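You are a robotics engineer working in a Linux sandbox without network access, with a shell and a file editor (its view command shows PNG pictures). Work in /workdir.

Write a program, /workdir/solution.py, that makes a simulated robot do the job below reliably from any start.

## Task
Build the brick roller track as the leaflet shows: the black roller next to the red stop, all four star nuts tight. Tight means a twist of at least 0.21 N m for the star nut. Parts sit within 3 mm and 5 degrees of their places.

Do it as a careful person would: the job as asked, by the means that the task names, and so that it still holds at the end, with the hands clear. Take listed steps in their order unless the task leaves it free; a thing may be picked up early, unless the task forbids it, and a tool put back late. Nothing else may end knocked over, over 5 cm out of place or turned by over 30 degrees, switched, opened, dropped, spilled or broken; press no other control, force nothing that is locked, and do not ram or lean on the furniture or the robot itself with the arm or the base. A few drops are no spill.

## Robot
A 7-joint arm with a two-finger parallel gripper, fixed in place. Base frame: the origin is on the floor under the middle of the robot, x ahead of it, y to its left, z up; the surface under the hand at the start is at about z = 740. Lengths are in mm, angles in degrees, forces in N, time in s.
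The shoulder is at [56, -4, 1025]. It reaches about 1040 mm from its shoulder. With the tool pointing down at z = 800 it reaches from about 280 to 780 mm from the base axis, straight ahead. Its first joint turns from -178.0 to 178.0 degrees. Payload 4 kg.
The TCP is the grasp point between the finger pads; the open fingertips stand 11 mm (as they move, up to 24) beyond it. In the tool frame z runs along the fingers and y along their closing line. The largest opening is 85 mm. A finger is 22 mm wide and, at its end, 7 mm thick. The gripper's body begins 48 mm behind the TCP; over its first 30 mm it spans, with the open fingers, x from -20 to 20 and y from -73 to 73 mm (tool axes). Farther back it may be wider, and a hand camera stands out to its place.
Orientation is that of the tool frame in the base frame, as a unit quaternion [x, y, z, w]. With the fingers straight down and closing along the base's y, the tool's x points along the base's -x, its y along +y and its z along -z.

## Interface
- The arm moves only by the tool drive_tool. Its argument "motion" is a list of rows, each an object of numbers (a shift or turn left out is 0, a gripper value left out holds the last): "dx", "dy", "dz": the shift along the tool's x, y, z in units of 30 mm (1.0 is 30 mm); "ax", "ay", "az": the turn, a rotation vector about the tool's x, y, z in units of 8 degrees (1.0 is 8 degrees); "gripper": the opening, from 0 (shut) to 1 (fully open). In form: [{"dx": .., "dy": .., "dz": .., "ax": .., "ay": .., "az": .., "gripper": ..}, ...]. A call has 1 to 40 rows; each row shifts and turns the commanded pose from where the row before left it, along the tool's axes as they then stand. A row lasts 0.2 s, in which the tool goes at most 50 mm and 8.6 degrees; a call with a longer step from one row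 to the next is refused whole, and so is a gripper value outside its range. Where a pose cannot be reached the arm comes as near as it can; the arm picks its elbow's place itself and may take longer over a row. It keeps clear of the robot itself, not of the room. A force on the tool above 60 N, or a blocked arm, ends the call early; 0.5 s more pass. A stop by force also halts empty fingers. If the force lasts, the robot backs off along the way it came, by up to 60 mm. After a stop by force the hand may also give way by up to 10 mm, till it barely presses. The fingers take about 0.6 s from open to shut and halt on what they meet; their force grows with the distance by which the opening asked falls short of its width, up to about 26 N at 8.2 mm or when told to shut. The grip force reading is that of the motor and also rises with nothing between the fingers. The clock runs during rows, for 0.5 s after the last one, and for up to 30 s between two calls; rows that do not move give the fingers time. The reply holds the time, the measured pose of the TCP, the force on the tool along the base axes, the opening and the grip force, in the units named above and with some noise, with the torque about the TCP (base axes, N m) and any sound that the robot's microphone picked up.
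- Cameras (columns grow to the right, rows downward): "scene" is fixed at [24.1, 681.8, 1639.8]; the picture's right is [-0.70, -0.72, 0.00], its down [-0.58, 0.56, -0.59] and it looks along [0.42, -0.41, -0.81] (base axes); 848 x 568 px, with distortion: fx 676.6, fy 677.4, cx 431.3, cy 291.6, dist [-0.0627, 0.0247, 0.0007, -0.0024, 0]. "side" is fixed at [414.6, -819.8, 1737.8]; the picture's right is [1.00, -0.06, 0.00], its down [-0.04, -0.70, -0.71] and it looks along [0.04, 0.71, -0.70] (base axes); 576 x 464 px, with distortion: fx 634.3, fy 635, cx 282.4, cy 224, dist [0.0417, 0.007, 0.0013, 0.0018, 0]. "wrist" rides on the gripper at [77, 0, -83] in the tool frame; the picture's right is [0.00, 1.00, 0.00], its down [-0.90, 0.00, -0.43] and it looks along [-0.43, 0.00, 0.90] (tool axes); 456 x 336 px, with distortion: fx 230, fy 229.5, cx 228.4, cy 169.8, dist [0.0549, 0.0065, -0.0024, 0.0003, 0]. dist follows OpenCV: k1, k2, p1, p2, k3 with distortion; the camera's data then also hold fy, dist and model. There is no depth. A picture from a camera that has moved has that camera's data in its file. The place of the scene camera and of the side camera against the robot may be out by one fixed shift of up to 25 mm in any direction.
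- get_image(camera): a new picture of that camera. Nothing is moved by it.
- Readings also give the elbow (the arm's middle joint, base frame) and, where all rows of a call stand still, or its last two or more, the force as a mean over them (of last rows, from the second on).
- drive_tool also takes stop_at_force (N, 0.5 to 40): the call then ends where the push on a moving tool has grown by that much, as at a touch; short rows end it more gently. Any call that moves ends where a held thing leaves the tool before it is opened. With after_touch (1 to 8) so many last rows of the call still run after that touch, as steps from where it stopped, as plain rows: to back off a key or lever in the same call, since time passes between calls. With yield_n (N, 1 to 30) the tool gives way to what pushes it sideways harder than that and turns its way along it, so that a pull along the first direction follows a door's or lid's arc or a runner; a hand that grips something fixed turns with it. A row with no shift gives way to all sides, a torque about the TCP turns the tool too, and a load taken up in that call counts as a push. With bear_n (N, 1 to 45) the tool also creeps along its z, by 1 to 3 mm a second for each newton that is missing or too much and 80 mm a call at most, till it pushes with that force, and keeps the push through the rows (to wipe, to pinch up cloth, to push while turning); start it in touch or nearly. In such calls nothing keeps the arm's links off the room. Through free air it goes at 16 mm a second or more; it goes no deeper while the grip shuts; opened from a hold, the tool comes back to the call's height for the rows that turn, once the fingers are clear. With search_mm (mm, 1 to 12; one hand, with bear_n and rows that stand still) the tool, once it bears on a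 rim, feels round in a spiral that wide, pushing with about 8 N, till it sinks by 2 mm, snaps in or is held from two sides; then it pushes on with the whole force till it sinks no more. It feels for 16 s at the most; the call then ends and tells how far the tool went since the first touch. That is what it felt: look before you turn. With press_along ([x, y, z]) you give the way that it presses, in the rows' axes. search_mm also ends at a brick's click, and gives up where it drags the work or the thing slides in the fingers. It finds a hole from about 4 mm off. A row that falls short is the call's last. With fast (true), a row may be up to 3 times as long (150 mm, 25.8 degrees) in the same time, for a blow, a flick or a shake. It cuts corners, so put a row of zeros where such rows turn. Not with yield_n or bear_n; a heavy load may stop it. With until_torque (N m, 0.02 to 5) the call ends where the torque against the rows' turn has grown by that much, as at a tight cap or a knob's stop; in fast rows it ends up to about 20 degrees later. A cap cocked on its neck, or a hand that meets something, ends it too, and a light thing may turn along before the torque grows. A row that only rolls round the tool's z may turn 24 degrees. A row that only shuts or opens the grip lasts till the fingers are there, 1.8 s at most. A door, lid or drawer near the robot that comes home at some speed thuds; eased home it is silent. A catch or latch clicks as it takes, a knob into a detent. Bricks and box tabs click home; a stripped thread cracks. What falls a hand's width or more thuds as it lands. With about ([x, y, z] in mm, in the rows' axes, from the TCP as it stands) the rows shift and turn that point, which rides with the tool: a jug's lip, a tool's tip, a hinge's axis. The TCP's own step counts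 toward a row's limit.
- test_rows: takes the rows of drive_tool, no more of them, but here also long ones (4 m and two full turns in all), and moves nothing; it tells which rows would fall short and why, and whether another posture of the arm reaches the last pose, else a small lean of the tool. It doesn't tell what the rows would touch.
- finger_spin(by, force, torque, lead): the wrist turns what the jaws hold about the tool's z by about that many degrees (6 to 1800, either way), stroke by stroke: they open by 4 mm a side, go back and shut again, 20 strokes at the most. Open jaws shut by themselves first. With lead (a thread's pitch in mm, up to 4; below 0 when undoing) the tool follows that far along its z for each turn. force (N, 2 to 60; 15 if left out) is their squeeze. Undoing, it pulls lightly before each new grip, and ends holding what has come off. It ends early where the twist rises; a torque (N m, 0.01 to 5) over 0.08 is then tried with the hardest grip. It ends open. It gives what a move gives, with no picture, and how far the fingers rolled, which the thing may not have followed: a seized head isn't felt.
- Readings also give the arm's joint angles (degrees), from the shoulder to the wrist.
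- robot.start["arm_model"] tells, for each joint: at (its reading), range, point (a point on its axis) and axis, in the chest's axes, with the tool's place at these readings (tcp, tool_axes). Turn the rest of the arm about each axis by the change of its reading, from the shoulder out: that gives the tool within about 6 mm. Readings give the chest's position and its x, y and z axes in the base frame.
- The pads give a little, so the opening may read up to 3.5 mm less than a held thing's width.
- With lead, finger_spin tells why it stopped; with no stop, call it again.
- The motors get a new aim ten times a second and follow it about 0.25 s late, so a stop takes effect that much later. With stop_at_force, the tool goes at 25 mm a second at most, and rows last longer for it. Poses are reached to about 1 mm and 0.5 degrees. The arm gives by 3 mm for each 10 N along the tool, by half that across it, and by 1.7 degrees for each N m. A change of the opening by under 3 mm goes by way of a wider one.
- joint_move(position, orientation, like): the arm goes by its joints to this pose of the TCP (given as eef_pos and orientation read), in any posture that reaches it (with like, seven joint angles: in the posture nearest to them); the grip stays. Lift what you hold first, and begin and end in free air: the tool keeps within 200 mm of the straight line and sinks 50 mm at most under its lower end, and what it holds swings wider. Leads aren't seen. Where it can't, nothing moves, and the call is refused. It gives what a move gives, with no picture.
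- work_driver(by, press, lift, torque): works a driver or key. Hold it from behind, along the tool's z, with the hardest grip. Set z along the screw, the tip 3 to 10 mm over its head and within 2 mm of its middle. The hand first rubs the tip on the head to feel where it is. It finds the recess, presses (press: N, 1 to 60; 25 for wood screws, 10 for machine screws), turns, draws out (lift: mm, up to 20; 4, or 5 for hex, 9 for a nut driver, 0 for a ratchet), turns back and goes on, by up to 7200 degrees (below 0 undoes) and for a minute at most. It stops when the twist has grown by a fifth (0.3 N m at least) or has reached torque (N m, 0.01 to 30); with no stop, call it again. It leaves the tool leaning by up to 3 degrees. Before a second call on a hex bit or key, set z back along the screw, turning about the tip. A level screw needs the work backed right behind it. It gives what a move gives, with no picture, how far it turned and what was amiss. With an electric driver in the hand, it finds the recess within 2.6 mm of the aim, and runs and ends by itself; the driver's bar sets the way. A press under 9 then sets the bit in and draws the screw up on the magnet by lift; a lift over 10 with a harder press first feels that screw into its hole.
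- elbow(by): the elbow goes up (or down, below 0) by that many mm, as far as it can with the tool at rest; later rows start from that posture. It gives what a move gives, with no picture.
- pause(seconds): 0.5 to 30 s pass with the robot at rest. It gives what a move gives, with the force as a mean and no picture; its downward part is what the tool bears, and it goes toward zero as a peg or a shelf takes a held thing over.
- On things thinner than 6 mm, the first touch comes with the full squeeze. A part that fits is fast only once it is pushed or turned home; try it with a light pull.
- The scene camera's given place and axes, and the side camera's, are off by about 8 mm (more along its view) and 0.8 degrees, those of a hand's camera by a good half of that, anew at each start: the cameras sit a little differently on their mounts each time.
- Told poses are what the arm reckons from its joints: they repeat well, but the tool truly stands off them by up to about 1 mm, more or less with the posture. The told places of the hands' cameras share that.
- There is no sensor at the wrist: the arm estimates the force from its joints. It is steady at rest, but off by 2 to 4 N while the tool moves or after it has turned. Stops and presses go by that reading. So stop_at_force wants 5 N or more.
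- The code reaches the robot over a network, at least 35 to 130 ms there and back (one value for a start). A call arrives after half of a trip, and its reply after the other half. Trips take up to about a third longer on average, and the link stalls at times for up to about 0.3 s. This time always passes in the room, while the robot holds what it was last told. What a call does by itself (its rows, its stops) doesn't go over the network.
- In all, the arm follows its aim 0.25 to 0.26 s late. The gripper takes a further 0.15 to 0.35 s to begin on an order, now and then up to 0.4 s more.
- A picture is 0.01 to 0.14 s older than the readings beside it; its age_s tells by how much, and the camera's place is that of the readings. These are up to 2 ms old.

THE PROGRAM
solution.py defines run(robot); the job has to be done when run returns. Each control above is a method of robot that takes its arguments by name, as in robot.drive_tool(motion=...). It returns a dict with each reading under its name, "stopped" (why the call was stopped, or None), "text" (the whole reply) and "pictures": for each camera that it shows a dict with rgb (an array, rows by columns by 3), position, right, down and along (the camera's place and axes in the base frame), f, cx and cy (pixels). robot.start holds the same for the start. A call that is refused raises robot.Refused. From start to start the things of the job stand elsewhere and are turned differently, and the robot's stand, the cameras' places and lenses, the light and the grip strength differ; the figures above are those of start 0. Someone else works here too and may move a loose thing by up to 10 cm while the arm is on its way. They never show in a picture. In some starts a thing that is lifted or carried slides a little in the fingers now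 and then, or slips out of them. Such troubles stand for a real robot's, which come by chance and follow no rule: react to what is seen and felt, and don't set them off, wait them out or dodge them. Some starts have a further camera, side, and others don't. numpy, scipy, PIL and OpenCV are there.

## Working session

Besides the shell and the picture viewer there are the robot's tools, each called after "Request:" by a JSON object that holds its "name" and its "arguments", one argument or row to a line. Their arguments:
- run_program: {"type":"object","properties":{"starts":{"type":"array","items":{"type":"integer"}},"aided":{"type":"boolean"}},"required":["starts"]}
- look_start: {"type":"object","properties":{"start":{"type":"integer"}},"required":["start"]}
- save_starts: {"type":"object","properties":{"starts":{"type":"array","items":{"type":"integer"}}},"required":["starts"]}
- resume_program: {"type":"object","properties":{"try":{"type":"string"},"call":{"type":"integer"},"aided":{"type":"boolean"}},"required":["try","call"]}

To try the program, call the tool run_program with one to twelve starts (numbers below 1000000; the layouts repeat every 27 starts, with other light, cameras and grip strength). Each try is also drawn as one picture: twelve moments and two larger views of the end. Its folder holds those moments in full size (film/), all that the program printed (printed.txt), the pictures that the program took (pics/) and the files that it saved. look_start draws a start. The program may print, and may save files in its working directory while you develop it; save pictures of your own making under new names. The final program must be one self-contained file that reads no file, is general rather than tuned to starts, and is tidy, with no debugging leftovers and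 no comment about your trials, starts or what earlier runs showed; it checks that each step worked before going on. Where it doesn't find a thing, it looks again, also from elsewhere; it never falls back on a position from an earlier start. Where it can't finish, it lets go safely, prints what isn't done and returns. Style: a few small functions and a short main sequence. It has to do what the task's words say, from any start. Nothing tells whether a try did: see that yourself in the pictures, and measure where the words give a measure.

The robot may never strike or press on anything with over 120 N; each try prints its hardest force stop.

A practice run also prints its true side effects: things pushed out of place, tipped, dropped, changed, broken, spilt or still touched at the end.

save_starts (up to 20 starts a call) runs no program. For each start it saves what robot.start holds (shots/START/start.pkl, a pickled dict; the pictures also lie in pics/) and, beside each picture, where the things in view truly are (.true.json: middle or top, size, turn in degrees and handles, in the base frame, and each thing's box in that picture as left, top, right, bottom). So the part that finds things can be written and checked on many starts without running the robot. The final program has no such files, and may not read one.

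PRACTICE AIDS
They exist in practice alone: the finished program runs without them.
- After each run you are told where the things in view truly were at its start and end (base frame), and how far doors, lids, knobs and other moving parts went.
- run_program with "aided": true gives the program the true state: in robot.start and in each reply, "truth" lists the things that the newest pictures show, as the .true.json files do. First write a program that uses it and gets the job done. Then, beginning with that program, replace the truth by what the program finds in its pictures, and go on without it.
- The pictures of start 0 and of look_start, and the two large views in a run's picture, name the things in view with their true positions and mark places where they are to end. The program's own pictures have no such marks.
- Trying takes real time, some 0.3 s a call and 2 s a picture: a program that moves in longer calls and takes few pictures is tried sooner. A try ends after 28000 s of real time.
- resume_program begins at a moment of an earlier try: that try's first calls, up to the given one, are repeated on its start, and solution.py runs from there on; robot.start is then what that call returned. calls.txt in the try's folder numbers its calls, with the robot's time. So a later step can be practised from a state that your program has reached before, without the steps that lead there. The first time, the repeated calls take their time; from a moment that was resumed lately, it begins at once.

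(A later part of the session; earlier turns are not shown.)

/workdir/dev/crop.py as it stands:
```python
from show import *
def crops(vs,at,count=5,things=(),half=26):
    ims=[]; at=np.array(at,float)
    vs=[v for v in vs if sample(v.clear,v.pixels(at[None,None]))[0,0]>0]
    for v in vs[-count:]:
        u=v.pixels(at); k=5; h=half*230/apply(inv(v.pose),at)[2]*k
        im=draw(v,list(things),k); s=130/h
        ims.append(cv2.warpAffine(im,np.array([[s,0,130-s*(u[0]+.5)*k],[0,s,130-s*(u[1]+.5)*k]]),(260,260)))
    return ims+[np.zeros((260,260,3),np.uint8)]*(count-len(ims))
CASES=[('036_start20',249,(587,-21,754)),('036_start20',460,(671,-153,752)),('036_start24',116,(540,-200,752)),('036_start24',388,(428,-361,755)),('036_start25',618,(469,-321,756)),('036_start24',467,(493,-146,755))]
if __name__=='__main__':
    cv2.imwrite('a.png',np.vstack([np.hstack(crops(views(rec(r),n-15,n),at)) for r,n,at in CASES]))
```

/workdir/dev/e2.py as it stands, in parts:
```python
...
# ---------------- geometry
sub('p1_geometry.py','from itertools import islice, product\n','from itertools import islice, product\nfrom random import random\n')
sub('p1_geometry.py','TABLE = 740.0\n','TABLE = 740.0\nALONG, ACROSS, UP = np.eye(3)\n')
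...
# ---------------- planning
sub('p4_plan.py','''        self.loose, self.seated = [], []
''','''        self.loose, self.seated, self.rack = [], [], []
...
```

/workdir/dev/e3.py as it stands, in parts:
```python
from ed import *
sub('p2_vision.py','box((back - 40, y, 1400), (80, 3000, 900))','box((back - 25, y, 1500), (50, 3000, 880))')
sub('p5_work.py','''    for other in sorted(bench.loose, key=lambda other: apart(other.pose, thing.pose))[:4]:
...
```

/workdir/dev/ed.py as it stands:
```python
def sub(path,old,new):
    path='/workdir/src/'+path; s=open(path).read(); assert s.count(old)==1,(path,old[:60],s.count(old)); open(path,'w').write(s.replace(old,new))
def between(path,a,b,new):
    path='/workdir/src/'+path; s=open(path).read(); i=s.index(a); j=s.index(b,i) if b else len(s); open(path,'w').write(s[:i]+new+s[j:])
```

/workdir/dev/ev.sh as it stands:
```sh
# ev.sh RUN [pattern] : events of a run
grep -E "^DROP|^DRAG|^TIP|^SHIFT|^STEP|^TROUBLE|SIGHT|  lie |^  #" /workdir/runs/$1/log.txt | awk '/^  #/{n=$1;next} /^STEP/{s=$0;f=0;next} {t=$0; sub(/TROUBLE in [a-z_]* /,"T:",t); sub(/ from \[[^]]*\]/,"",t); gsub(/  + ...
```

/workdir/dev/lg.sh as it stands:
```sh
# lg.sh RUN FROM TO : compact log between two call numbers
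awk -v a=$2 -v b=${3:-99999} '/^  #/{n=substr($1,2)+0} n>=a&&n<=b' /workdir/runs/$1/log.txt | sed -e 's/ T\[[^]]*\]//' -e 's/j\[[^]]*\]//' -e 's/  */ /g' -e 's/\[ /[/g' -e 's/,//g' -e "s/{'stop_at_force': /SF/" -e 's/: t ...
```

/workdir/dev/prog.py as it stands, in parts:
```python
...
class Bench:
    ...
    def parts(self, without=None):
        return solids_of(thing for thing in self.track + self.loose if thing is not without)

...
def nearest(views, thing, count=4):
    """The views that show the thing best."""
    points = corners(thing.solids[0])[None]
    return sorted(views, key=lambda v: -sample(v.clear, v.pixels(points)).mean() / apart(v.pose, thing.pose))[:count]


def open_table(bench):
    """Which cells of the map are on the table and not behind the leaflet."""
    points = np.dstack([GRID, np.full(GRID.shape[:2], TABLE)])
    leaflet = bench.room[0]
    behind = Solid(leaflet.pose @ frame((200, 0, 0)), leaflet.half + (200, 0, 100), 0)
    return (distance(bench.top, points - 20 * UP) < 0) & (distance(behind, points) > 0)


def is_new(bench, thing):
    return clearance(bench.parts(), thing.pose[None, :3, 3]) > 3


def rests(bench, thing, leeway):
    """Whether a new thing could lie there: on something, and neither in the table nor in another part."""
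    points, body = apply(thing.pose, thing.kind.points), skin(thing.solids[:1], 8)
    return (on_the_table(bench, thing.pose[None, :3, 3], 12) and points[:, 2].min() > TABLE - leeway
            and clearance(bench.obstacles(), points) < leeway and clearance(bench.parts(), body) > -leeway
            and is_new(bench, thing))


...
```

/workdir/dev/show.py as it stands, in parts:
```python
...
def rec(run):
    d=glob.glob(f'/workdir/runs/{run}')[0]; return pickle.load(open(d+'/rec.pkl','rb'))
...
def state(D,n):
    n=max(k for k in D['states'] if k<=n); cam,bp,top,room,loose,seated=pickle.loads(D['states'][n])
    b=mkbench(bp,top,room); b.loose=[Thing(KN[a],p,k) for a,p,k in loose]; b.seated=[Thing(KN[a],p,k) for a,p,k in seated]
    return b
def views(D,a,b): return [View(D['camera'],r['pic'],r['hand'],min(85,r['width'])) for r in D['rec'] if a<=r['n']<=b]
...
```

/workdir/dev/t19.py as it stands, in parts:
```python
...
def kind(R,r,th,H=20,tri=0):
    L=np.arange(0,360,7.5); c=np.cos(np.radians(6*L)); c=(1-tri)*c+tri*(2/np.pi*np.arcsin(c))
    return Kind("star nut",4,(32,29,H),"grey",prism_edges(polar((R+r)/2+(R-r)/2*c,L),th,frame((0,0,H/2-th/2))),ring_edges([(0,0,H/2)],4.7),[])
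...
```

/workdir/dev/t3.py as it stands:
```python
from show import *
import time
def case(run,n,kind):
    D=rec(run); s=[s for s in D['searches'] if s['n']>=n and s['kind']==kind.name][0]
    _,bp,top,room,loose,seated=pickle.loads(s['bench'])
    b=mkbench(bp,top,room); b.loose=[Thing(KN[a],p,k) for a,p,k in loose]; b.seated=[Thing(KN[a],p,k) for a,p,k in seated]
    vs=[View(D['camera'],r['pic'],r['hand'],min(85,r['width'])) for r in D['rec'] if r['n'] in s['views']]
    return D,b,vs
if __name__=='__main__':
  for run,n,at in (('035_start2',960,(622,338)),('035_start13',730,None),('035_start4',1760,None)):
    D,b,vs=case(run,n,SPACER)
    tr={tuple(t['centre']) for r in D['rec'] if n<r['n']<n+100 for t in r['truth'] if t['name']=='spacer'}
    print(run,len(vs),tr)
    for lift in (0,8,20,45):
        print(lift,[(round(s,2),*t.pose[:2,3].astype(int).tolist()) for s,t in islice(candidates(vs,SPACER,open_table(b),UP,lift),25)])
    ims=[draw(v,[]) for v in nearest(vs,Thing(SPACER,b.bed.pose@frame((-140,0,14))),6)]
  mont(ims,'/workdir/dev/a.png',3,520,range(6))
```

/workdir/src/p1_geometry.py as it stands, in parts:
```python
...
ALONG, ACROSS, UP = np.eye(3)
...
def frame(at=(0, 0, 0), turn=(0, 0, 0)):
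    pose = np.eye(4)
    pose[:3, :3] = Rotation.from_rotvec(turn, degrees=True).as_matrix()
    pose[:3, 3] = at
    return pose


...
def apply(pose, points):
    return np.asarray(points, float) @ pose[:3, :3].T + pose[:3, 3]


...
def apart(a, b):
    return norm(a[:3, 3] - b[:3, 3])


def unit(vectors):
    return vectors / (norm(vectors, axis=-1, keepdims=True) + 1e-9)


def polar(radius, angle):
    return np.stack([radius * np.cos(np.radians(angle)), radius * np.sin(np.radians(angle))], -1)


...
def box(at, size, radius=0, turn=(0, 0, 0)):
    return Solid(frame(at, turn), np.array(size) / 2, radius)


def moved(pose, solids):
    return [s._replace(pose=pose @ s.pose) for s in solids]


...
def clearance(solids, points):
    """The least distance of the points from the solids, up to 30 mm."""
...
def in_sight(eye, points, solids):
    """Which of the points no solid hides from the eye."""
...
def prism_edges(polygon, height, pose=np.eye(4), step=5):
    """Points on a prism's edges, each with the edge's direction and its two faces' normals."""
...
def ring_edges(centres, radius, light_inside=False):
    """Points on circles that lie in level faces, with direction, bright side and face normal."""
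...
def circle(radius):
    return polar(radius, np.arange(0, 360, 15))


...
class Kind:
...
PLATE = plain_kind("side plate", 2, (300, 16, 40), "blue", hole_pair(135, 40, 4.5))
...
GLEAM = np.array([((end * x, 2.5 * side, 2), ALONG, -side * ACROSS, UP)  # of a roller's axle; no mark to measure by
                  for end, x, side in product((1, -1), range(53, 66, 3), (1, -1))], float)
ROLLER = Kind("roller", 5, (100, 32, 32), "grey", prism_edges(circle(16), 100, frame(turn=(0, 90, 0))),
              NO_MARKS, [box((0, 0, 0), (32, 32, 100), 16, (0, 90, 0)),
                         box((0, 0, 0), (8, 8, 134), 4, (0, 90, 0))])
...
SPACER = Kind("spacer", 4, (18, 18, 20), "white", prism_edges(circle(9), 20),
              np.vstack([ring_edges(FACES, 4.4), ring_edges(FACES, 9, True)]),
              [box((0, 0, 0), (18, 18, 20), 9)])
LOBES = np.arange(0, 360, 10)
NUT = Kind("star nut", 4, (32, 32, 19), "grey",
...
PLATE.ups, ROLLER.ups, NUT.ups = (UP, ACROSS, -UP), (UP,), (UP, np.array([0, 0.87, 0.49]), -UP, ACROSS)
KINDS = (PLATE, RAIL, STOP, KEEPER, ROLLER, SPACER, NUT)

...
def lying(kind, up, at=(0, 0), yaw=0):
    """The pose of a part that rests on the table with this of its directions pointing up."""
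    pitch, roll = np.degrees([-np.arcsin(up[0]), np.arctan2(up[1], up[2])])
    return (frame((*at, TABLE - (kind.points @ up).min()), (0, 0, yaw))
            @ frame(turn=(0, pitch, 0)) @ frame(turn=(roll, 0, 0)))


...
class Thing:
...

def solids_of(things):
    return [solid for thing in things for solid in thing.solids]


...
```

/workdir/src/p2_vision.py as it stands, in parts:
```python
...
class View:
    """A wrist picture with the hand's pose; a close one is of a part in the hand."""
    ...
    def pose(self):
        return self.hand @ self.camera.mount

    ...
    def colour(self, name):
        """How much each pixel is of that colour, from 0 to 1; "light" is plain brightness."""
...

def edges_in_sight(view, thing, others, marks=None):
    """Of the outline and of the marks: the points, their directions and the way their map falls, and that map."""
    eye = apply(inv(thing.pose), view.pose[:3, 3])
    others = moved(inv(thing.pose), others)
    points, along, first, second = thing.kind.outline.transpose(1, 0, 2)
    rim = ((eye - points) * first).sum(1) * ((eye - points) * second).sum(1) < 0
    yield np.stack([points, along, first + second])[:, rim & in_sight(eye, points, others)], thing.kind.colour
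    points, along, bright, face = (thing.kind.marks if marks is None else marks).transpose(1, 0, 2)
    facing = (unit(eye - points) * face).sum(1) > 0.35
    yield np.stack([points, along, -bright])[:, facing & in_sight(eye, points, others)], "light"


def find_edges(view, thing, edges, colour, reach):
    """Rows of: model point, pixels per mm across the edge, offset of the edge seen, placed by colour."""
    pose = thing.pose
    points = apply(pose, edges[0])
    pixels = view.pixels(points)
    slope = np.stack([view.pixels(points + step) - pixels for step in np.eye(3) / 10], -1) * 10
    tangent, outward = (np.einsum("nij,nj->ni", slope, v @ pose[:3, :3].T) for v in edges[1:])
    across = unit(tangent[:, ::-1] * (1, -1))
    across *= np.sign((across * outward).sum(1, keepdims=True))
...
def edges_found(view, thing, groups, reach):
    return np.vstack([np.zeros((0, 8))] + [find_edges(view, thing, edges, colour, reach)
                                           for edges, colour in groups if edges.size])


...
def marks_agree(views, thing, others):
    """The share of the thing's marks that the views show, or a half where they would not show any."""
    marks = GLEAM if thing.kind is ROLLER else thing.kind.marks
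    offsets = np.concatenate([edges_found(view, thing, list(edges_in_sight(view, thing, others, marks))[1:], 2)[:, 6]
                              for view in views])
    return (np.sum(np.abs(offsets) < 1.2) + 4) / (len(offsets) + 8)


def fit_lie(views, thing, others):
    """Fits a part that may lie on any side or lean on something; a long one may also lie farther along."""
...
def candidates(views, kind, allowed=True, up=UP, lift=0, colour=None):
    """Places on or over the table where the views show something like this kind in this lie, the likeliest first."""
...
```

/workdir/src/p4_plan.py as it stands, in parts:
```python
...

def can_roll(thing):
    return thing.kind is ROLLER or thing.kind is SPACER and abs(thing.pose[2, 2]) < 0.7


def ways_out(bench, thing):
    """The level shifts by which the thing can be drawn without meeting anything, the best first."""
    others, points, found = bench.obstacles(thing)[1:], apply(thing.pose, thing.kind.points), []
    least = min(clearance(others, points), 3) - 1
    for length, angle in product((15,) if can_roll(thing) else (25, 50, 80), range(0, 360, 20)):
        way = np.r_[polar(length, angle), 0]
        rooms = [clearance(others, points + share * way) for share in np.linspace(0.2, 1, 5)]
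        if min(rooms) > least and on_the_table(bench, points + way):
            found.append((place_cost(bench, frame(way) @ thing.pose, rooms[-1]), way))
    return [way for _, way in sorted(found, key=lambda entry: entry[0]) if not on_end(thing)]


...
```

View /workdir/dev/a.png

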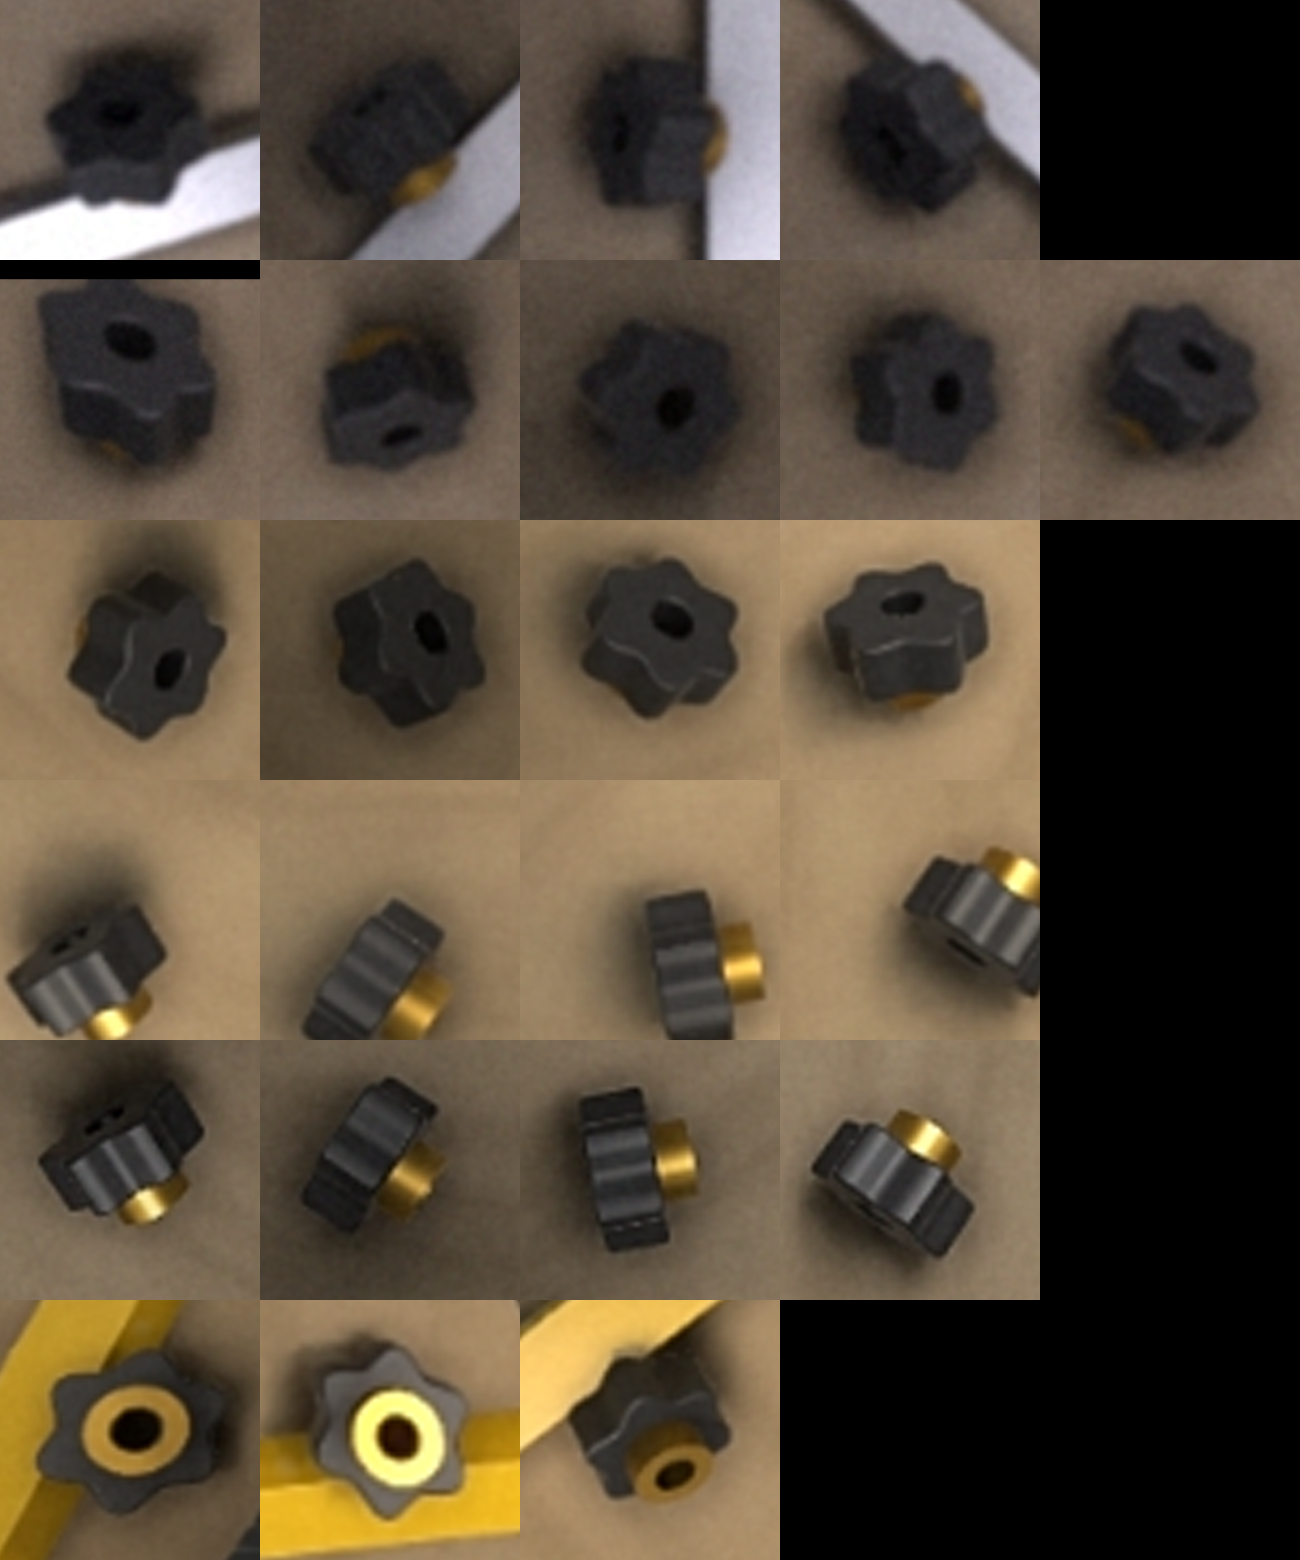

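```bash
cd /workdir/dev; for s in 21 22 23; do echo == $s; sh ev.sh 036_start$s | grep -v "none more" | grep -v "^STEP" | awk '/SIGHT/{next} /lie /{ if ($0 ~ /q0\.[0-4]/) next} {print}' | sed -e 's/array//g' | cut -c1-115; done; sh lg.sh 036_start20 499 505
```

```text
== 21
 #59 DROP keeper bar [486. -73. 808.]
 #111  lie 3.2s keeper bar 7 q0.86 at [489.4 -73.1 746.1] up [0. 0. 1.] yaw 174 err [-0.6 -0.1 1.1]
 #121 DROP guide rail [496. -125. 807.]
 #174  lie 3.1s guide rail 7 q0.94 at [497.9 -155.7 748. ] up [0. 0. 1.] yaw -180 err [-0.1 0.3 1. ]
 #189  lie 3.0s keeper bar 7 q0.81 at [587.3 -62.4 747.1] up [0. 0. 1.] yaw 174 err [-0.7 -0.4 2.1]
 #199 DROP keeper bar [587. -63. 809.]
 #252  lie 2.8s guide rail 7 q0.94 at [498. -155.7 746.8] up [0. 0. 1.] yaw -180 err [-0. 0.3 -0.2]
 #267  lie 2.4s keeper bar 7 q0.79 at [587.3 -62.2 747.1] up [0. 0. 1.] yaw 174 err [-0.7 -0.2 2.1]
 #277 DROP guide rail [494. -156. 806.]
 #330  lie 2.9s guide rail 7 q0.97 at [498.7 -152.7 747.7] up [0. 0. 1.] yaw 0 err [-0.3 0.3 0.7]
 #345  lie 2.8s keeper bar 7 q0.82 at [587.4 -62.1 746.6] up [0. 0. 1.] yaw 174 err [-0.6 -0.1 1.6]
 #360  lie 2.2s spacer 7 q0.92 at [603.4 -190. 750.3] up [0. 0. 1.] yaw 76 err [202.4 -9. 0.3]
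 #366  lie 2.7s star nut 4 q0.94 at [457.1 -193.8 750.2] up [0. 0. 1.] yaw 127 err []
 #376 DROP keeper bar [586. -62. 809.]
 #429  lie 2.2s guide rail 7 q0.97 at [498.8 -152.6 747.5] up [0. 0. 1.] yaw -180 err [-0.2 0.4 0.5]
 #444  lie 3.2s keeper bar 7 q0.83 at [588. -62.4 746.6] up [0. -0.01 -1. ] yaw 175 err [0. -0.4 1.6]
 #459  lie 2.1s spacer 7 q0.91 at [603.4 -190.2 750.3] up [0. 0. 1.] yaw 42 err [202.4 -9.2 0.3]
 #465  lie 2.5s star nut 4 q0.97 at [457.1 -193.9 750.1] up [0. 0. 1.] yaw 8 err []
 #475 DROP guide rail [496. -152. 808.]
 #528  lie 3.2s guide rail 7 q0.93 at [498.7 -152.5 747.6] up [0. 0. 1.] yaw 1 err [-0.3 -0.5 0.6]
 #543  lie 2.6s keeper bar 7 q0.83 at [587.6 -62.3 746.3] up [0. 0. 1.] yaw 175 err [-0.4 -0.3 1.3]
 #558  lie 2.1s spacer 7 q0.92 at [603.5 -190. 750.3] up [0. 0. 1.] yaw 164 err [202.5 -9. 0.3]
 #564  lie 2.6s star nut 4 q0.95 at [457. -193.7 750.1] up [0. 0. 1.] yaw 69 err []
== 22
 #59 DROP keeper bar [603. -28. 808.]
 #111  lie 3.1s keeper bar 7 q0.85 at [605.2 -28.1 746.2] up [0. 0. 1.] yaw 3 err [-0.8 -0.1 1.2]
 #121 DROP guide rail [524. 577. 807.]
 #175  lie 3.0s guide rail 7 q0.94 at [533.7 577.3 746.2] up [0. 0. 1.] yaw 3 err [-0.3 -0.7 -0.8]
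 #190  lie 3.0s keeper bar 7 q0.89 at [605.1 -28.1 746.1] up [0. 0. 1.] yaw 3 err [-0.9 -0.1 1.1]
 #200 DROP keeper bar [604. -28. 808.]
 #252  lie 2.6s guide rail 7 q0.95 at [533.7 577.4 746.5] up [0. 0. 1.] yaw 3 err [-0.3 -0.6 -0.5]
 #267  lie 2.6s keeper bar 7 q0.92 at [605.4 -27.7 746. ] up [0. 0. 1.] yaw 3 err [-0.6 0.3 1. ]
 #277 DROP guide rail [524. 577. 806.]
 #330  lie 3.1s guide rail 7 q0.96 at [534. 577.5 746.5] up [0. 0. 1.] yaw 3 err [-1. -0.5 -0.5]
 #345  lie 3.0s keeper bar 7 q0.90 at [605.3 -27.8 746.3] up [0. 0. 1.] yaw 3 err [-0.7 0.2 1.3]
 #355 DROP keeper bar [605. -27. 809.]
 #407  lie 3.1s guide rail 7 q0.96 at [534. 577.4 746. ] up [0. 0. 1.] yaw 2 err [-1. -0.6 -1. ]
 #422  lie 3.2s keeper bar 7 q0.85 at [605.4 -27.3 746.5] up [0. 0. 1.] yaw 3 err [-0.6 -0.3 1.5]
 #432 DROP guide rail [535. 578. 806.]
 #485  lie 2.4s guide rail 7 q0.96 at [534.3 577.7 747. ] up [0. 0. 1.] yaw 3 err [-0.7 -0.3 -0. ]
 #500  lie 3.3s keeper bar 7 q0.87 at [605.3 -27.2 746.2] up [0. 0. 1.] yaw 3 err [-0.7 -0.2 1.2]
== 23
 #62 DROP star nut [508. -275. 834.]
 #116  lie 4.7s star nut 7 q0.85 at [518.5 -266. 751.9] up [-0.22 0.63 0.74] yaw 62 err []
 #129 DROP star nut [506. -267. 888.]
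 #210 DROP star nut [509. -271. 830.]
 #255  lie 2.6s star nut 4 q0.92 at [474.7 -215.5 751.9] up [0. -0. -1.] yaw 49 err []
 #270  lie 4.3s star nut 7 q0.50 at [730.1 53.6 800.4] up [-0.3 0.91 0.3 ] yaw 82 err []
 #282 SHIFT_TO star nut [475. -215. 752.] up [0. -0. -1.] -> (([428., -368., 758.]), ([0. , -0.94, -0.34])
 #315  lie 2.8s star nut 5 q0.66 at [431.2 -364.2 756. ] up [0. 1. 0.] yaw -35 err []
 #329 DROP star nut [500. -270. 846.]
 #382  lie 4.6s star nut 7 q0.95 at [501.9 -272.4 751.5] up [0. -0. -1.] yaw 65 err []
 #409 SHIFT_TO star nut [502. -272. 751.] up [0. -0. -1.] -> (([428., -368., 756.]), ([0. , -1. , -0.09]))
 #442  lie 2.9s star nut 5 q0.71 at [428.9 -369.3 756.2] up [0. 1. 0.] yaw 145 err []
 #456 DROP star nut [512. -253. 830.]
 #509  lie 4.3s star nut 7 q0.96 at [522.8 -311. 751.6] up [0. -0. -1.] yaw 94 err []
 #536 SHIFT_TO star nut [523. -311. 752.] up [0. -0. -1.] -> (([428., -368., 756.]), ([0. , -1. , -0.09]))
 #569  lie 2.9s star nut 5 q0.68 at [430.3 -369.7 756.4] up [0. 1. 0.] yaw 144 err []
 #499 8 t896 [694.6 175.6 888.7] F[-1.5 -0.9 -1.5] w85.3 
 lie 3.8s star nut 6 q0.40 from [720. 194. 804.] at [722.3 193. 803.8] up [0. 1. 0.] yaw 131 err []
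 SIGHT none more star nut
STOCK 72.9s [('late' 517 44 760 -1) ('late' 538 490 760 -1) ('rail' 674 -248 747 177) ('rail' 547 576 747 0) ('stop' 451 87 775 166) (' bar' 533 536 7
 plan 0.4s NONE spacer [602.49 -77.63 749.24]
 plan 1.5s NONE spacer [602.49 -77.63 749.24]
 plan 0.6s spacer [602.49 -77.63 749.24] cost -4 tilt -15/55 swing 0 head -166/-298 hold [-2.44 -0. 20.27]
SHIFT_TO spacer [602. -78. 749.] up [0. 1. 0.] -> (array([470. -320. 752.]) array([0.  0.34 0.94]))
 #502 13 t907 [611.1 -76.1 853.6] F[-2.9 -1.4 -2.9] w29.6 
 fit spacer hand q0.40 d [-0.9 -0.9 -0. -0. 0. 0.1] at [601.6 -78.5 749.2] 103.8 err [97.6 56.5 -0.8]
 #504 4 t908 [608.7 -76.4 797.9] F[-1.0 -1.6 -1.8] w29.6 
 fit spacer hand q0.16 d [-1.3 -1.4 0. -0. 0. 4.3] at [600.3 -79.9 749.2] 108.1 err [96.3 55.1 -0.8]
TROUBLE in look_closely the spacer is not where it was seen
TROUBLE in pick the spacer is not where it was seen
TROUBLE in shift_to the spacer is not where it was seen
TROUBLE in rearrange the spacer is not where it was seen
TROUBLE in fetch the spacer is not where it was seen
```

```bash
cd /workdir/dev; cat > t6.py <<'E'
from crop import *
from t3 import case
D=rec('036_start20'); at=(602.5,-77.6,749)
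t=Thing(SPACER,lying(SPACER,ACROSS,at[:2],104),astray=True)
vs=views(D,432,445)[:3]+views(D,503,505)
rows=[np.hstack(crops(vs,at,half=20)),np.hstack(crops(vs,at,things=[t],half=20))]
r=[]
for v in vs:
    v.colour('white'); w=View(v.camera,dict(v.picture,rgb=np.uint8(np.dstack([v.maps['white']]*3)*255)),v.hand,85); r.append(w)
rows.append(np.hstack(crops(r,at,half=20)))
D,b,vs=case('036_start20',520,SPACER)
print([(round(s,2),*t.pose[:2,3].astype(int).tolist()) for s,t in islice(candidates(vs,SPACER,open_table(b)),8)])
print([(t.kind.name,t.pose[:3,3].round()) for t in b.loose if apart(t.pose,frame(at))<100])
print(is_new(b,t),rests(b,t,7))
u=Thing(SPACER,lying(SPACER,UP,at[:2],0),astray=True); print(fit_lie(nearest(vs,u),u,b.parts()),u.pose[:3,3],u.pose[2,:3])
rows.append(np.hstack(crops(nearest(vs,t),at,things=[t],half=30)))
cv2.imwrite('a.png',np.vstack(rows))
E
python3 t6.py
```

```text
[(0.91, 604, -78), (0.75, 408, 778), (0.7, 636, -42), (0.7, 502, -134), (0.7, 462, 450), (0.66, 602, -42), (0.65, 416, 536), (0.65, 570, -40)]
[('keeper bar', array([518., -39., 745.]))]
True True
0.6487499999999999 [602.9  -78.27 755.55] [ 0.08  1.   -0.03]
```

View /workdir/dev/a.png

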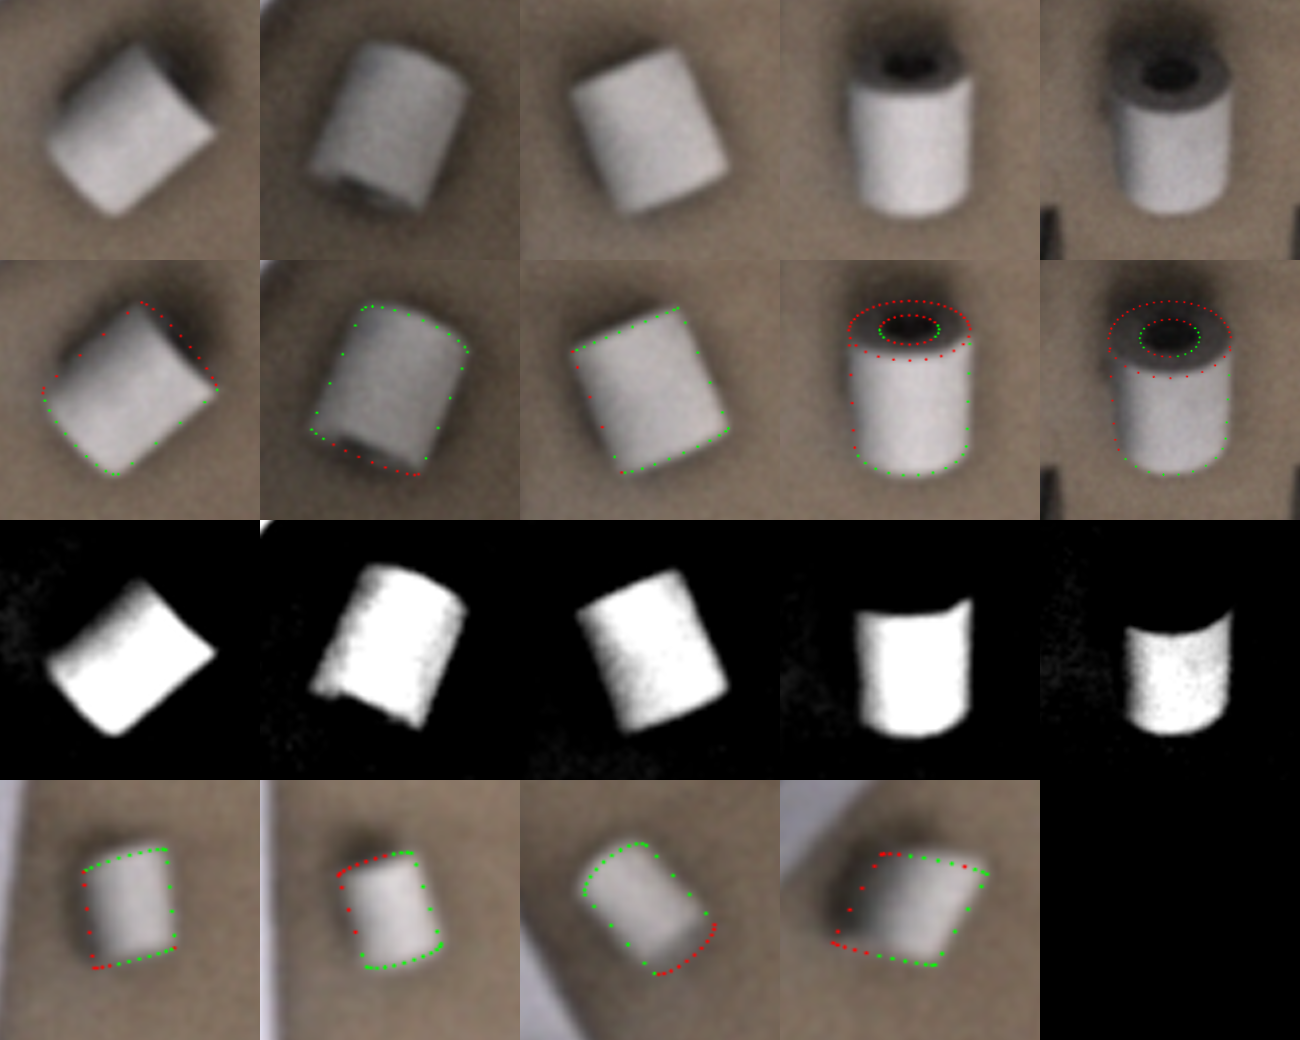

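```bash
cd /workdir/dev; cat > e.py <<'E'
from ed import *
G='p1_geometry.py'
between(G,'LOBES = np.arange','KINDS = (','''BARREL = np.array([(np.r_[polar(9, angle), z], np.r_[polar(1, angle + 90), 0], -np.sign(z) * UP, np.r_[polar(1, angle), 0])
                   for angle, z in product(range(0, 360, 10), (10, -10))])  # the marks of a spacer on its side
LOBES = np.arange(0, 360, 10)
NUT = Kind("star nut", 4, (32, 32, 19), "grey",
           prism_edges(polar(14.1 + 1.6 * np.cos(np.radians(6 * LOBES)), LOBES), 12, frame((0, 0, 3.5))),
           np.vstack([ring_edges([(0, 0, 9.5)], 4.7), ring_edges([(0, 0, -9.5)], 3.6), ring_edges([(0, 0, -9.5)], 8.2, True)]),
           [box((0, 0, 3.5), (32, 32, 12), 16), box((0, 0, 0), (16, 16, 19), 8)])
BOSS = prism_edges(circle(8), 7, frame((0, 0, -6)))  # the brass foot of a nut
NUT.ups = (UP, -UP, ALONG, ACROSS, np.array([0.66, 0, 0.75]), np.array([0, 0.66, 0.75]))
PLATE.ups, ROLLER.ups = (UP, ACROSS, -UP), (UP,)
''')
sub(G,'''def solids_of(''','''def can_roll(thing):
    return thing.kind is ROLLER or thing.kind is SPACER and abs(thing.pose[2, 2]) < 0.7


def solids_of(''')
between('p4_plan.py','def can_roll(','def ways_out','')
V='p2_vision.py'
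between(V,'def edges_in_sight(','def find_edges','''def outline_in_sight(outline, eye, others):
    points, along, first, second = outline.transpose(1, 0, 2)
    rim = ((eye - points) * first).sum(1) * ((eye - points) * second).sum(1) < 0
    return np.stack([points, along, first + second])[:, rim & in_sight(eye, points, others)]


def edges_in_sight(view, thing, others, gleam=False):
    """Of the outlines and then the marks: the points, their directions and the way their map falls, and that map."""
    kind, eye = thing.kind, apply(inv(thing.pose), view.pose[:3, 3])
    others, marks = moved(inv(thing.pose), others), kind.marks
    if can_roll(thing):
        marks = BARREL if kind is SPACER else GLEAM if gleam else marks
    yield outline_in_sight(kind.outline, eye, others), kind.colour
    if kind is NUT and thing.astray:
        yield outline_in_sight(BOSS, eye, [*others, box((0, 0, 3.5), (26, 26, 10))]), "yellow"
    points, along, bright, face = marks.transpose(1, 0, 2)
    facing = (unit(eye - points) * face).sum(1) > 0.35
    yield np.stack([points, along, -bright])[:, facing & in_sight(eye, points, others)], "light"


''')
between(V,'    marks = GLEAM if thing.kind is ROLLER else thing.kind.marks','    return (np.sum(np.abs(offsets)','''    offsets = np.concatenate([edges_found(view, thing, list(edges_in_sight(view, thing, others, gleam=True))[1:], 2)[:, 6]
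                              for view in views])
''')
E
python3 e.py; sh build.sh; cat > t7.py <<'E'
"""t7.py KIND RUN.. : redo the close examinations offline"""
from crop import *
import time
kind={'nut':NUT,'spacer':SPACER}[sys.argv[1]]; rows=[]; done=[]
for run in sys.argv[2:]:
    D=rec(run)
    for r in D['rec']:
        for name,pose,p0,q in r.get('fits',[]):
            if name!=kind.name: continue
            vs=[v for v in views(D,r['n']-15,r['n']) if v.hand[2,3]<960 and norm(v.hand[:2,3]-p0[:2,3])<60 and v.clear.mean()>0][-5:]
            if len(vs)<2 or len(r['fits'])>1 or abs(r['width']-85)>3: continue
            if any(a==run and apart(p,pose)<9 for a,p in done): continue
            done.append((run,pose))
            b=state(D,r['n']); b.loose=[t for t in b.loose if t.kind is not kind]
            if abs(pose[2,2])>0.98 and q>0.8 and len(done)%3: continue
            t=Thing(kind,p0.copy(),astray=True); t0=time.time(); q2=fit_lie(vs,t,b.parts())
            near=clearance(solids_of(b.track),t.pose[None,:3,3])<22
            print(run[:3],run[9:],r['n'],len(vs),'old q%.2f'%q,pose[:3,3].round(),'%.2f'%pose[2,2],' new q%.2f'%q2,t.pose[:3,3].round(1),'%.2f'%t.pose[2,2],'nook'*int(near),flush=True)
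            if abs(t.pose[2,2])<0.98 and not near: rows.append(np.hstack(crops(vs,t.pose[:3,3],3,[t],24)))
rows+=[rows[0]*0]*(len(rows)%2)
cv2.imwrite(sys.argv[1]+'.png',np.vstack([np.hstack(rows[i:i+2]) for i in range(0,min(12,len(rows)),2)]))
E
(python3 t7.py spacer 036_start20 036_start25 035_start1 035_start2 035_start19 > o1.txt 2>&1 &); python3 t7.py nut 036_start20 036_start23 036_start24 036_start25 035_start1 > o2.txt 2>&1; cat o2.txt o1.txt
```

```text
036 20 250 5 old q0.52 [587. -21. 754.] 0.00  new q0.46 [586.  -23.6 756.1] 0.42 
036 20 262 4 old q0.63 [719.  95. 804.] 0.00  new q0.44 [727.3  88.4 803.4] 0.00 
036 20 274 4 old q0.41 [722. 193. 804.] 0.00  new q0.30 [724.1 196.  800.1] 0.75 
036 20 461 5 old q0.76 [ 671. -153.  752.] 0.71  new q0.77 [ 670.9 -153.8  752. ] 0.71 
036 20 574 5 old q0.51 [732.  88. 789.] 0.09  new q0.52 [728.   86.5 790.1] 0.09 
036 20 701 4 old q0.62 [731.  95. 803.] 0.00  new q0.44 [722.2  94.2 803.3] 0.00 
036 20 796 5 old q0.51 [586. -16. 762.] 0.00  new q0.38 [585.8 -23.4 755. ] 0.41 
036 20 811 5 old q0.53 [722.  90. 795.] -0.04  new q0.45 [730.8  86.7 790.1] -0.09 
036 20 851 5 old q0.32 [667. 112. 758.] 0.07  new q0.14 [648.2 111.3 748.5] 0.30 nook
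036 20 878 4 old q0.67 [ 474. -242.  756.] 0.00  new q0.47 [ 473.7 -251.   755.3] 0.00 
036 23 117 5 old q0.85 [ 519. -266.  752.] 0.74  new q0.87 [ 518.9 -266.2  752.2] 0.74 
036 23 183 5 old q0.41 [734.  58. 809.] 0.00  new q0.53 [737.8  54.4 796.9] -0.02 
036 23 198 5 old q0.40 [729. 155. 804.] 0.00  new q0.43 [738.7 142.6 794.3] 0.02 
036 23 271 5 old q0.50 [730.  54. 800.] 0.30  new q0.56 [737.6  55.2 799.3] 0.00 
036 23 316 5 old q0.66 [ 431. -364.  756.] 0.00  new q0.86 [ 426.5 -371.4  755.6] 0.00 
036 23 398 5 old q0.43 [740.  54. 794.] 0.02  new q0.55 [738.2  54.7 795.6] -0.07 
036 23 537 4 old q0.40 [738. 160. 783.] -0.09  new q0.34 [738.7 160.6 778.9] 0.75 
036 24 117 5 old q0.72 [ 541. -200.  752.] 0.76  new q0.83 [ 541.3 -200.9  751.6] 0.75 
036 24 182 5 old q0.43 [692.  54. 786.] 0.07  new q0.57 [689.   53.6 795.6] -0.07 
036 24 191 3 old q0.57 [ 548. -104.  754.] 0.49  new q0.53 [ 547.4 -102.8  752.8] 0.63 
036 24 259 4 old q0.46 [690.  58. 803.] 0.00  new q0.55 [688.8  53.3 795.9] 0.02 
036 24 271 4 old q0.41 [684. 157. 803.] 0.00  new q0.51 [688.3 143.2 798.7] -0.03 
036 24 344 4 old q0.48 [680.  63. 803.] 0.00  new q0.58 [688.6  61.2 798.4] -0.00 
036 24 389 5 old q0.42 [ 429. -361.  756.] 0.00  new q0.73 [ 411.6 -360.6  755.7] -0.01 
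036 24 477 3 old q0.55 [ 416. -361.  754.] 0.00  new q0.81 [ 411.5 -360.6  754.6] 0.00 
036 24 671 4 old q0.39 [679. 159. 777.] -0.29  new q0.49 [688.1 143.6 799.2] -0.03 
036 25 394 5 old q0.64 [ 478. -315.  756.] 0.00  new q0.78 [ 473.2 -321.8  755.6] 0.00 
036 25 619 5 old q0.65 [ 469. -321.  756.] 0.00  new q0.82 [ 470.5 -320.1  755.4] 0.00 
036 25 781 4 old q0.43 [676. 223. 804.] 0.00  new q0.33 [681.4 217.1 800.3] 0.75 
036 25 793 4 old q0.50 [690. 109. 799.] 0.00  new q0.56 [688.6 107.6 798.2] 0.00 
035 1 1910 5 old q0.70 [650. 160. 808.] 0.05  new q0.37 [647.3 147.1 806.2] 0.00 nook
035 1 2074 2 old q0.82 [662. 370. 753.] 0.71  new q0.88 [662.1 369.9 752.7] 0.71 
035 1 2083 5 old q0.37 [670. 333. 761.] 0.00  new q0.17 [660.2 325.  744.7] -0.12 nook
035 1 2092 4 old q0.41 [676. 248. 777.] 0.00  new q0.29 [687.2 248.  776.6] 0.32 nook
035 1 2119 5 old q0.45 [664. 200. 801.] 0.00  new q0.34 [652.2 203.3 813. ] -0.01 nook
035 1 2282 2 old q0.53 [651. 335. 785.] -0.07  new q0.44 [647.8 326.2 769.9] -0.02 nook
035 1 2297 5 old q0.44 [664. 145. 788.] -1.00  new q0.26 [662.  150.3 787.1] 1.00 nook
035 1 2312 5 old q0.65 [648. 236. 788.] 0.28  new q0.46 [652.8 238.1 807.6] 0.00 nook
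035 1 2438 5 old q0.42 [733. 145. 776.] 0.00  new q0.26 [731.3 142.5 777.6] -0.03 nook
035 1 2447 3 old q0.42 [660. 245. 781.] 0.00  new q0.37 [666.  251.7 772.8] 0.08 nook
035 1 2558 5 old q0.52 [656. 336. 762.] 0.00  new q0.24 [669.9 325.7 735.3] -0.04 nook
036 20 341 5 old q0.70 [603. -78. 749.] 0.00  new q0.86 [602.6 -77.6 748.4] 0.00 
036 20 659 3 old q0.90 [ 529. -198.  750.] 1.00  new q0.93 [ 528.7 -198.1  750.4] 1.00 
036 25 331 5 old q0.48 [532. 525. 751.] 0.00  new q0.36 [529.7 527.7 738.3] -0.42 
036 25 346 5 old q0.38 [556. 525. 752.] 0.03  new q0.38 [556.3 527.2 738.9] 0.37 
036 25 461 5 old q0.43 [607. 525. 755.] 0.00  new q0.40 [603.7 523.3 735.4] -0.40 
036 25 686 5 old q0.42 [636. -41. 755.] 0.00  new q0.34 [633.6 -43.2 738.2] 0.35 
036 25 769 5 old q0.40 [362. 526. 740.] -0.14  new q0.34 [361.9 525.6 738. ] -0.23 
036 25 880 5 old q0.39 [577. 525. 756.] 0.00  new q0.39 [576.8 525.3 741. ] -0.24 
035 2 887 2 old q0.89 [525. -61. 750.] 1.00  new q0.89 [525.3 -61.1 750.3] 1.00 
035 2 1035 5 old q0.41 [614. 249. 794.] 0.00  new q0.44 [618.8 249.2 795.1] 0.00 nook
035 2 1112 5 old q0.44 [578. 249. 780.] 0.02  new q0.46 [577.7 248.9 800.7] 0.11 nook
035 2 1203 2 old q0.66 [424. 270. 755.] 0.15  new q0.85 [424.8 270.1 752.2] 0.00 
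035 2 1769 5 old q0.44 [577. 249. 794.] 0.00  new q0.43 [576.  248.4 795.5] 0.00 nook
035 19 957 5 old q0.41 [672. 146. 789.] -0.20  new q0.40 [658.5 146.1 789.9] 0.21 nook
035 19 972 5 old q0.40 [647. 251. 793.] 0.00  new q0.38 [627.8 249.4 803.4] -0.44 nook
035 19 981 3 old q0.73 [652. 483. 751.] 0.00  new q0.89 [651.7 482.7 749.6] 0.00 
035 19 1014 5 old q0.58 [ 482. -307.  744.] 0.05  new q0.84 [ 481.6 -307.   748.6] 0.03 
035 19 1263 5 old q0.38 [625. 195. 779.] 0.12  new q0.46 [640.8 202.2 789. ] 0.50 nook
035 19 1278 5 old q0.46 [615. 303. 794.] 0.00  new q0.40 [614.2 305.2 781.7] 0.04 nook
035 19 1293 5 old q0.47 [641. 247. 803.] 0.00  new q0.46 [640.2 246.8 802.5] 0.00 nook
035 19 1401 5 old q0.40 [627. 195. 797.] 0.00  new q0.44 [625.9 194.7 798.4] 0.00 nook
035 19 1416 5 old q0.53 [586.  86. 801.] 0.00  new q0.39 [583.8  82.3 786.6] 0.43 nook
035 19 1431 5 old q0.48 [672. 246. 800.] 0.00  new q0.45 [672.3 246.8 799.5] 0.00 nook
035 19 1446 5 old q0.46 [615. 298. 786.] 0.11  new q0.49 [614.9 298.9 786.5] 0.11 nook
035 19 1554 5 old q0.38 [656. 251. 795.] 0.00  new q0.41 [651.4 247.6 796.2] 0.00 nook
035 19 1727 5 old q0.44 [657. 145. 788.] -0.16  new q0.40 [651.9 143.6 804.2] 0.00 nook
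035 19 1922 5 old q0.38 [670. 198. 787.] -0.07  new q0.39 [663.5 194.3 797.1] 0.00 nook
035 19 1952 5 old q0.38 [692. 302. 776.] 0.00  new q0.43 [691.9 296.8 776.5] -0.32 nook
035 19 2155 5 old q0.40 [645. 146. 787.] 0.20  new q0.42 [650.3 148.6 790.5] -0.21 nook
035 19 2170 5 old q0.45 [673. 196. 800.] -0.02  new q0.46 [677.3 198.3 791.2] 0.08 nook
035 19 2383 5 old q0.39 [688. 247. 779.] -0.59  new q0.39 [681.8 248.1 802. ] -0.27 nook
035 19 2590 5 old q0.41 [624. 146. 782.] -0.04  new q0.47 [632.1 145.8 790.8] 0.39 nook
035 19 2605 5 old q0.43 [633. 248. 794.] 0.00  new q0.57 [657.  252.6 783. ] 0.07 nook
035 19 3184 5 old q0.48 [690. 304. 789.] 0.00  new q0.53 [691.7 297.6 775.2] 0.21 nook
```

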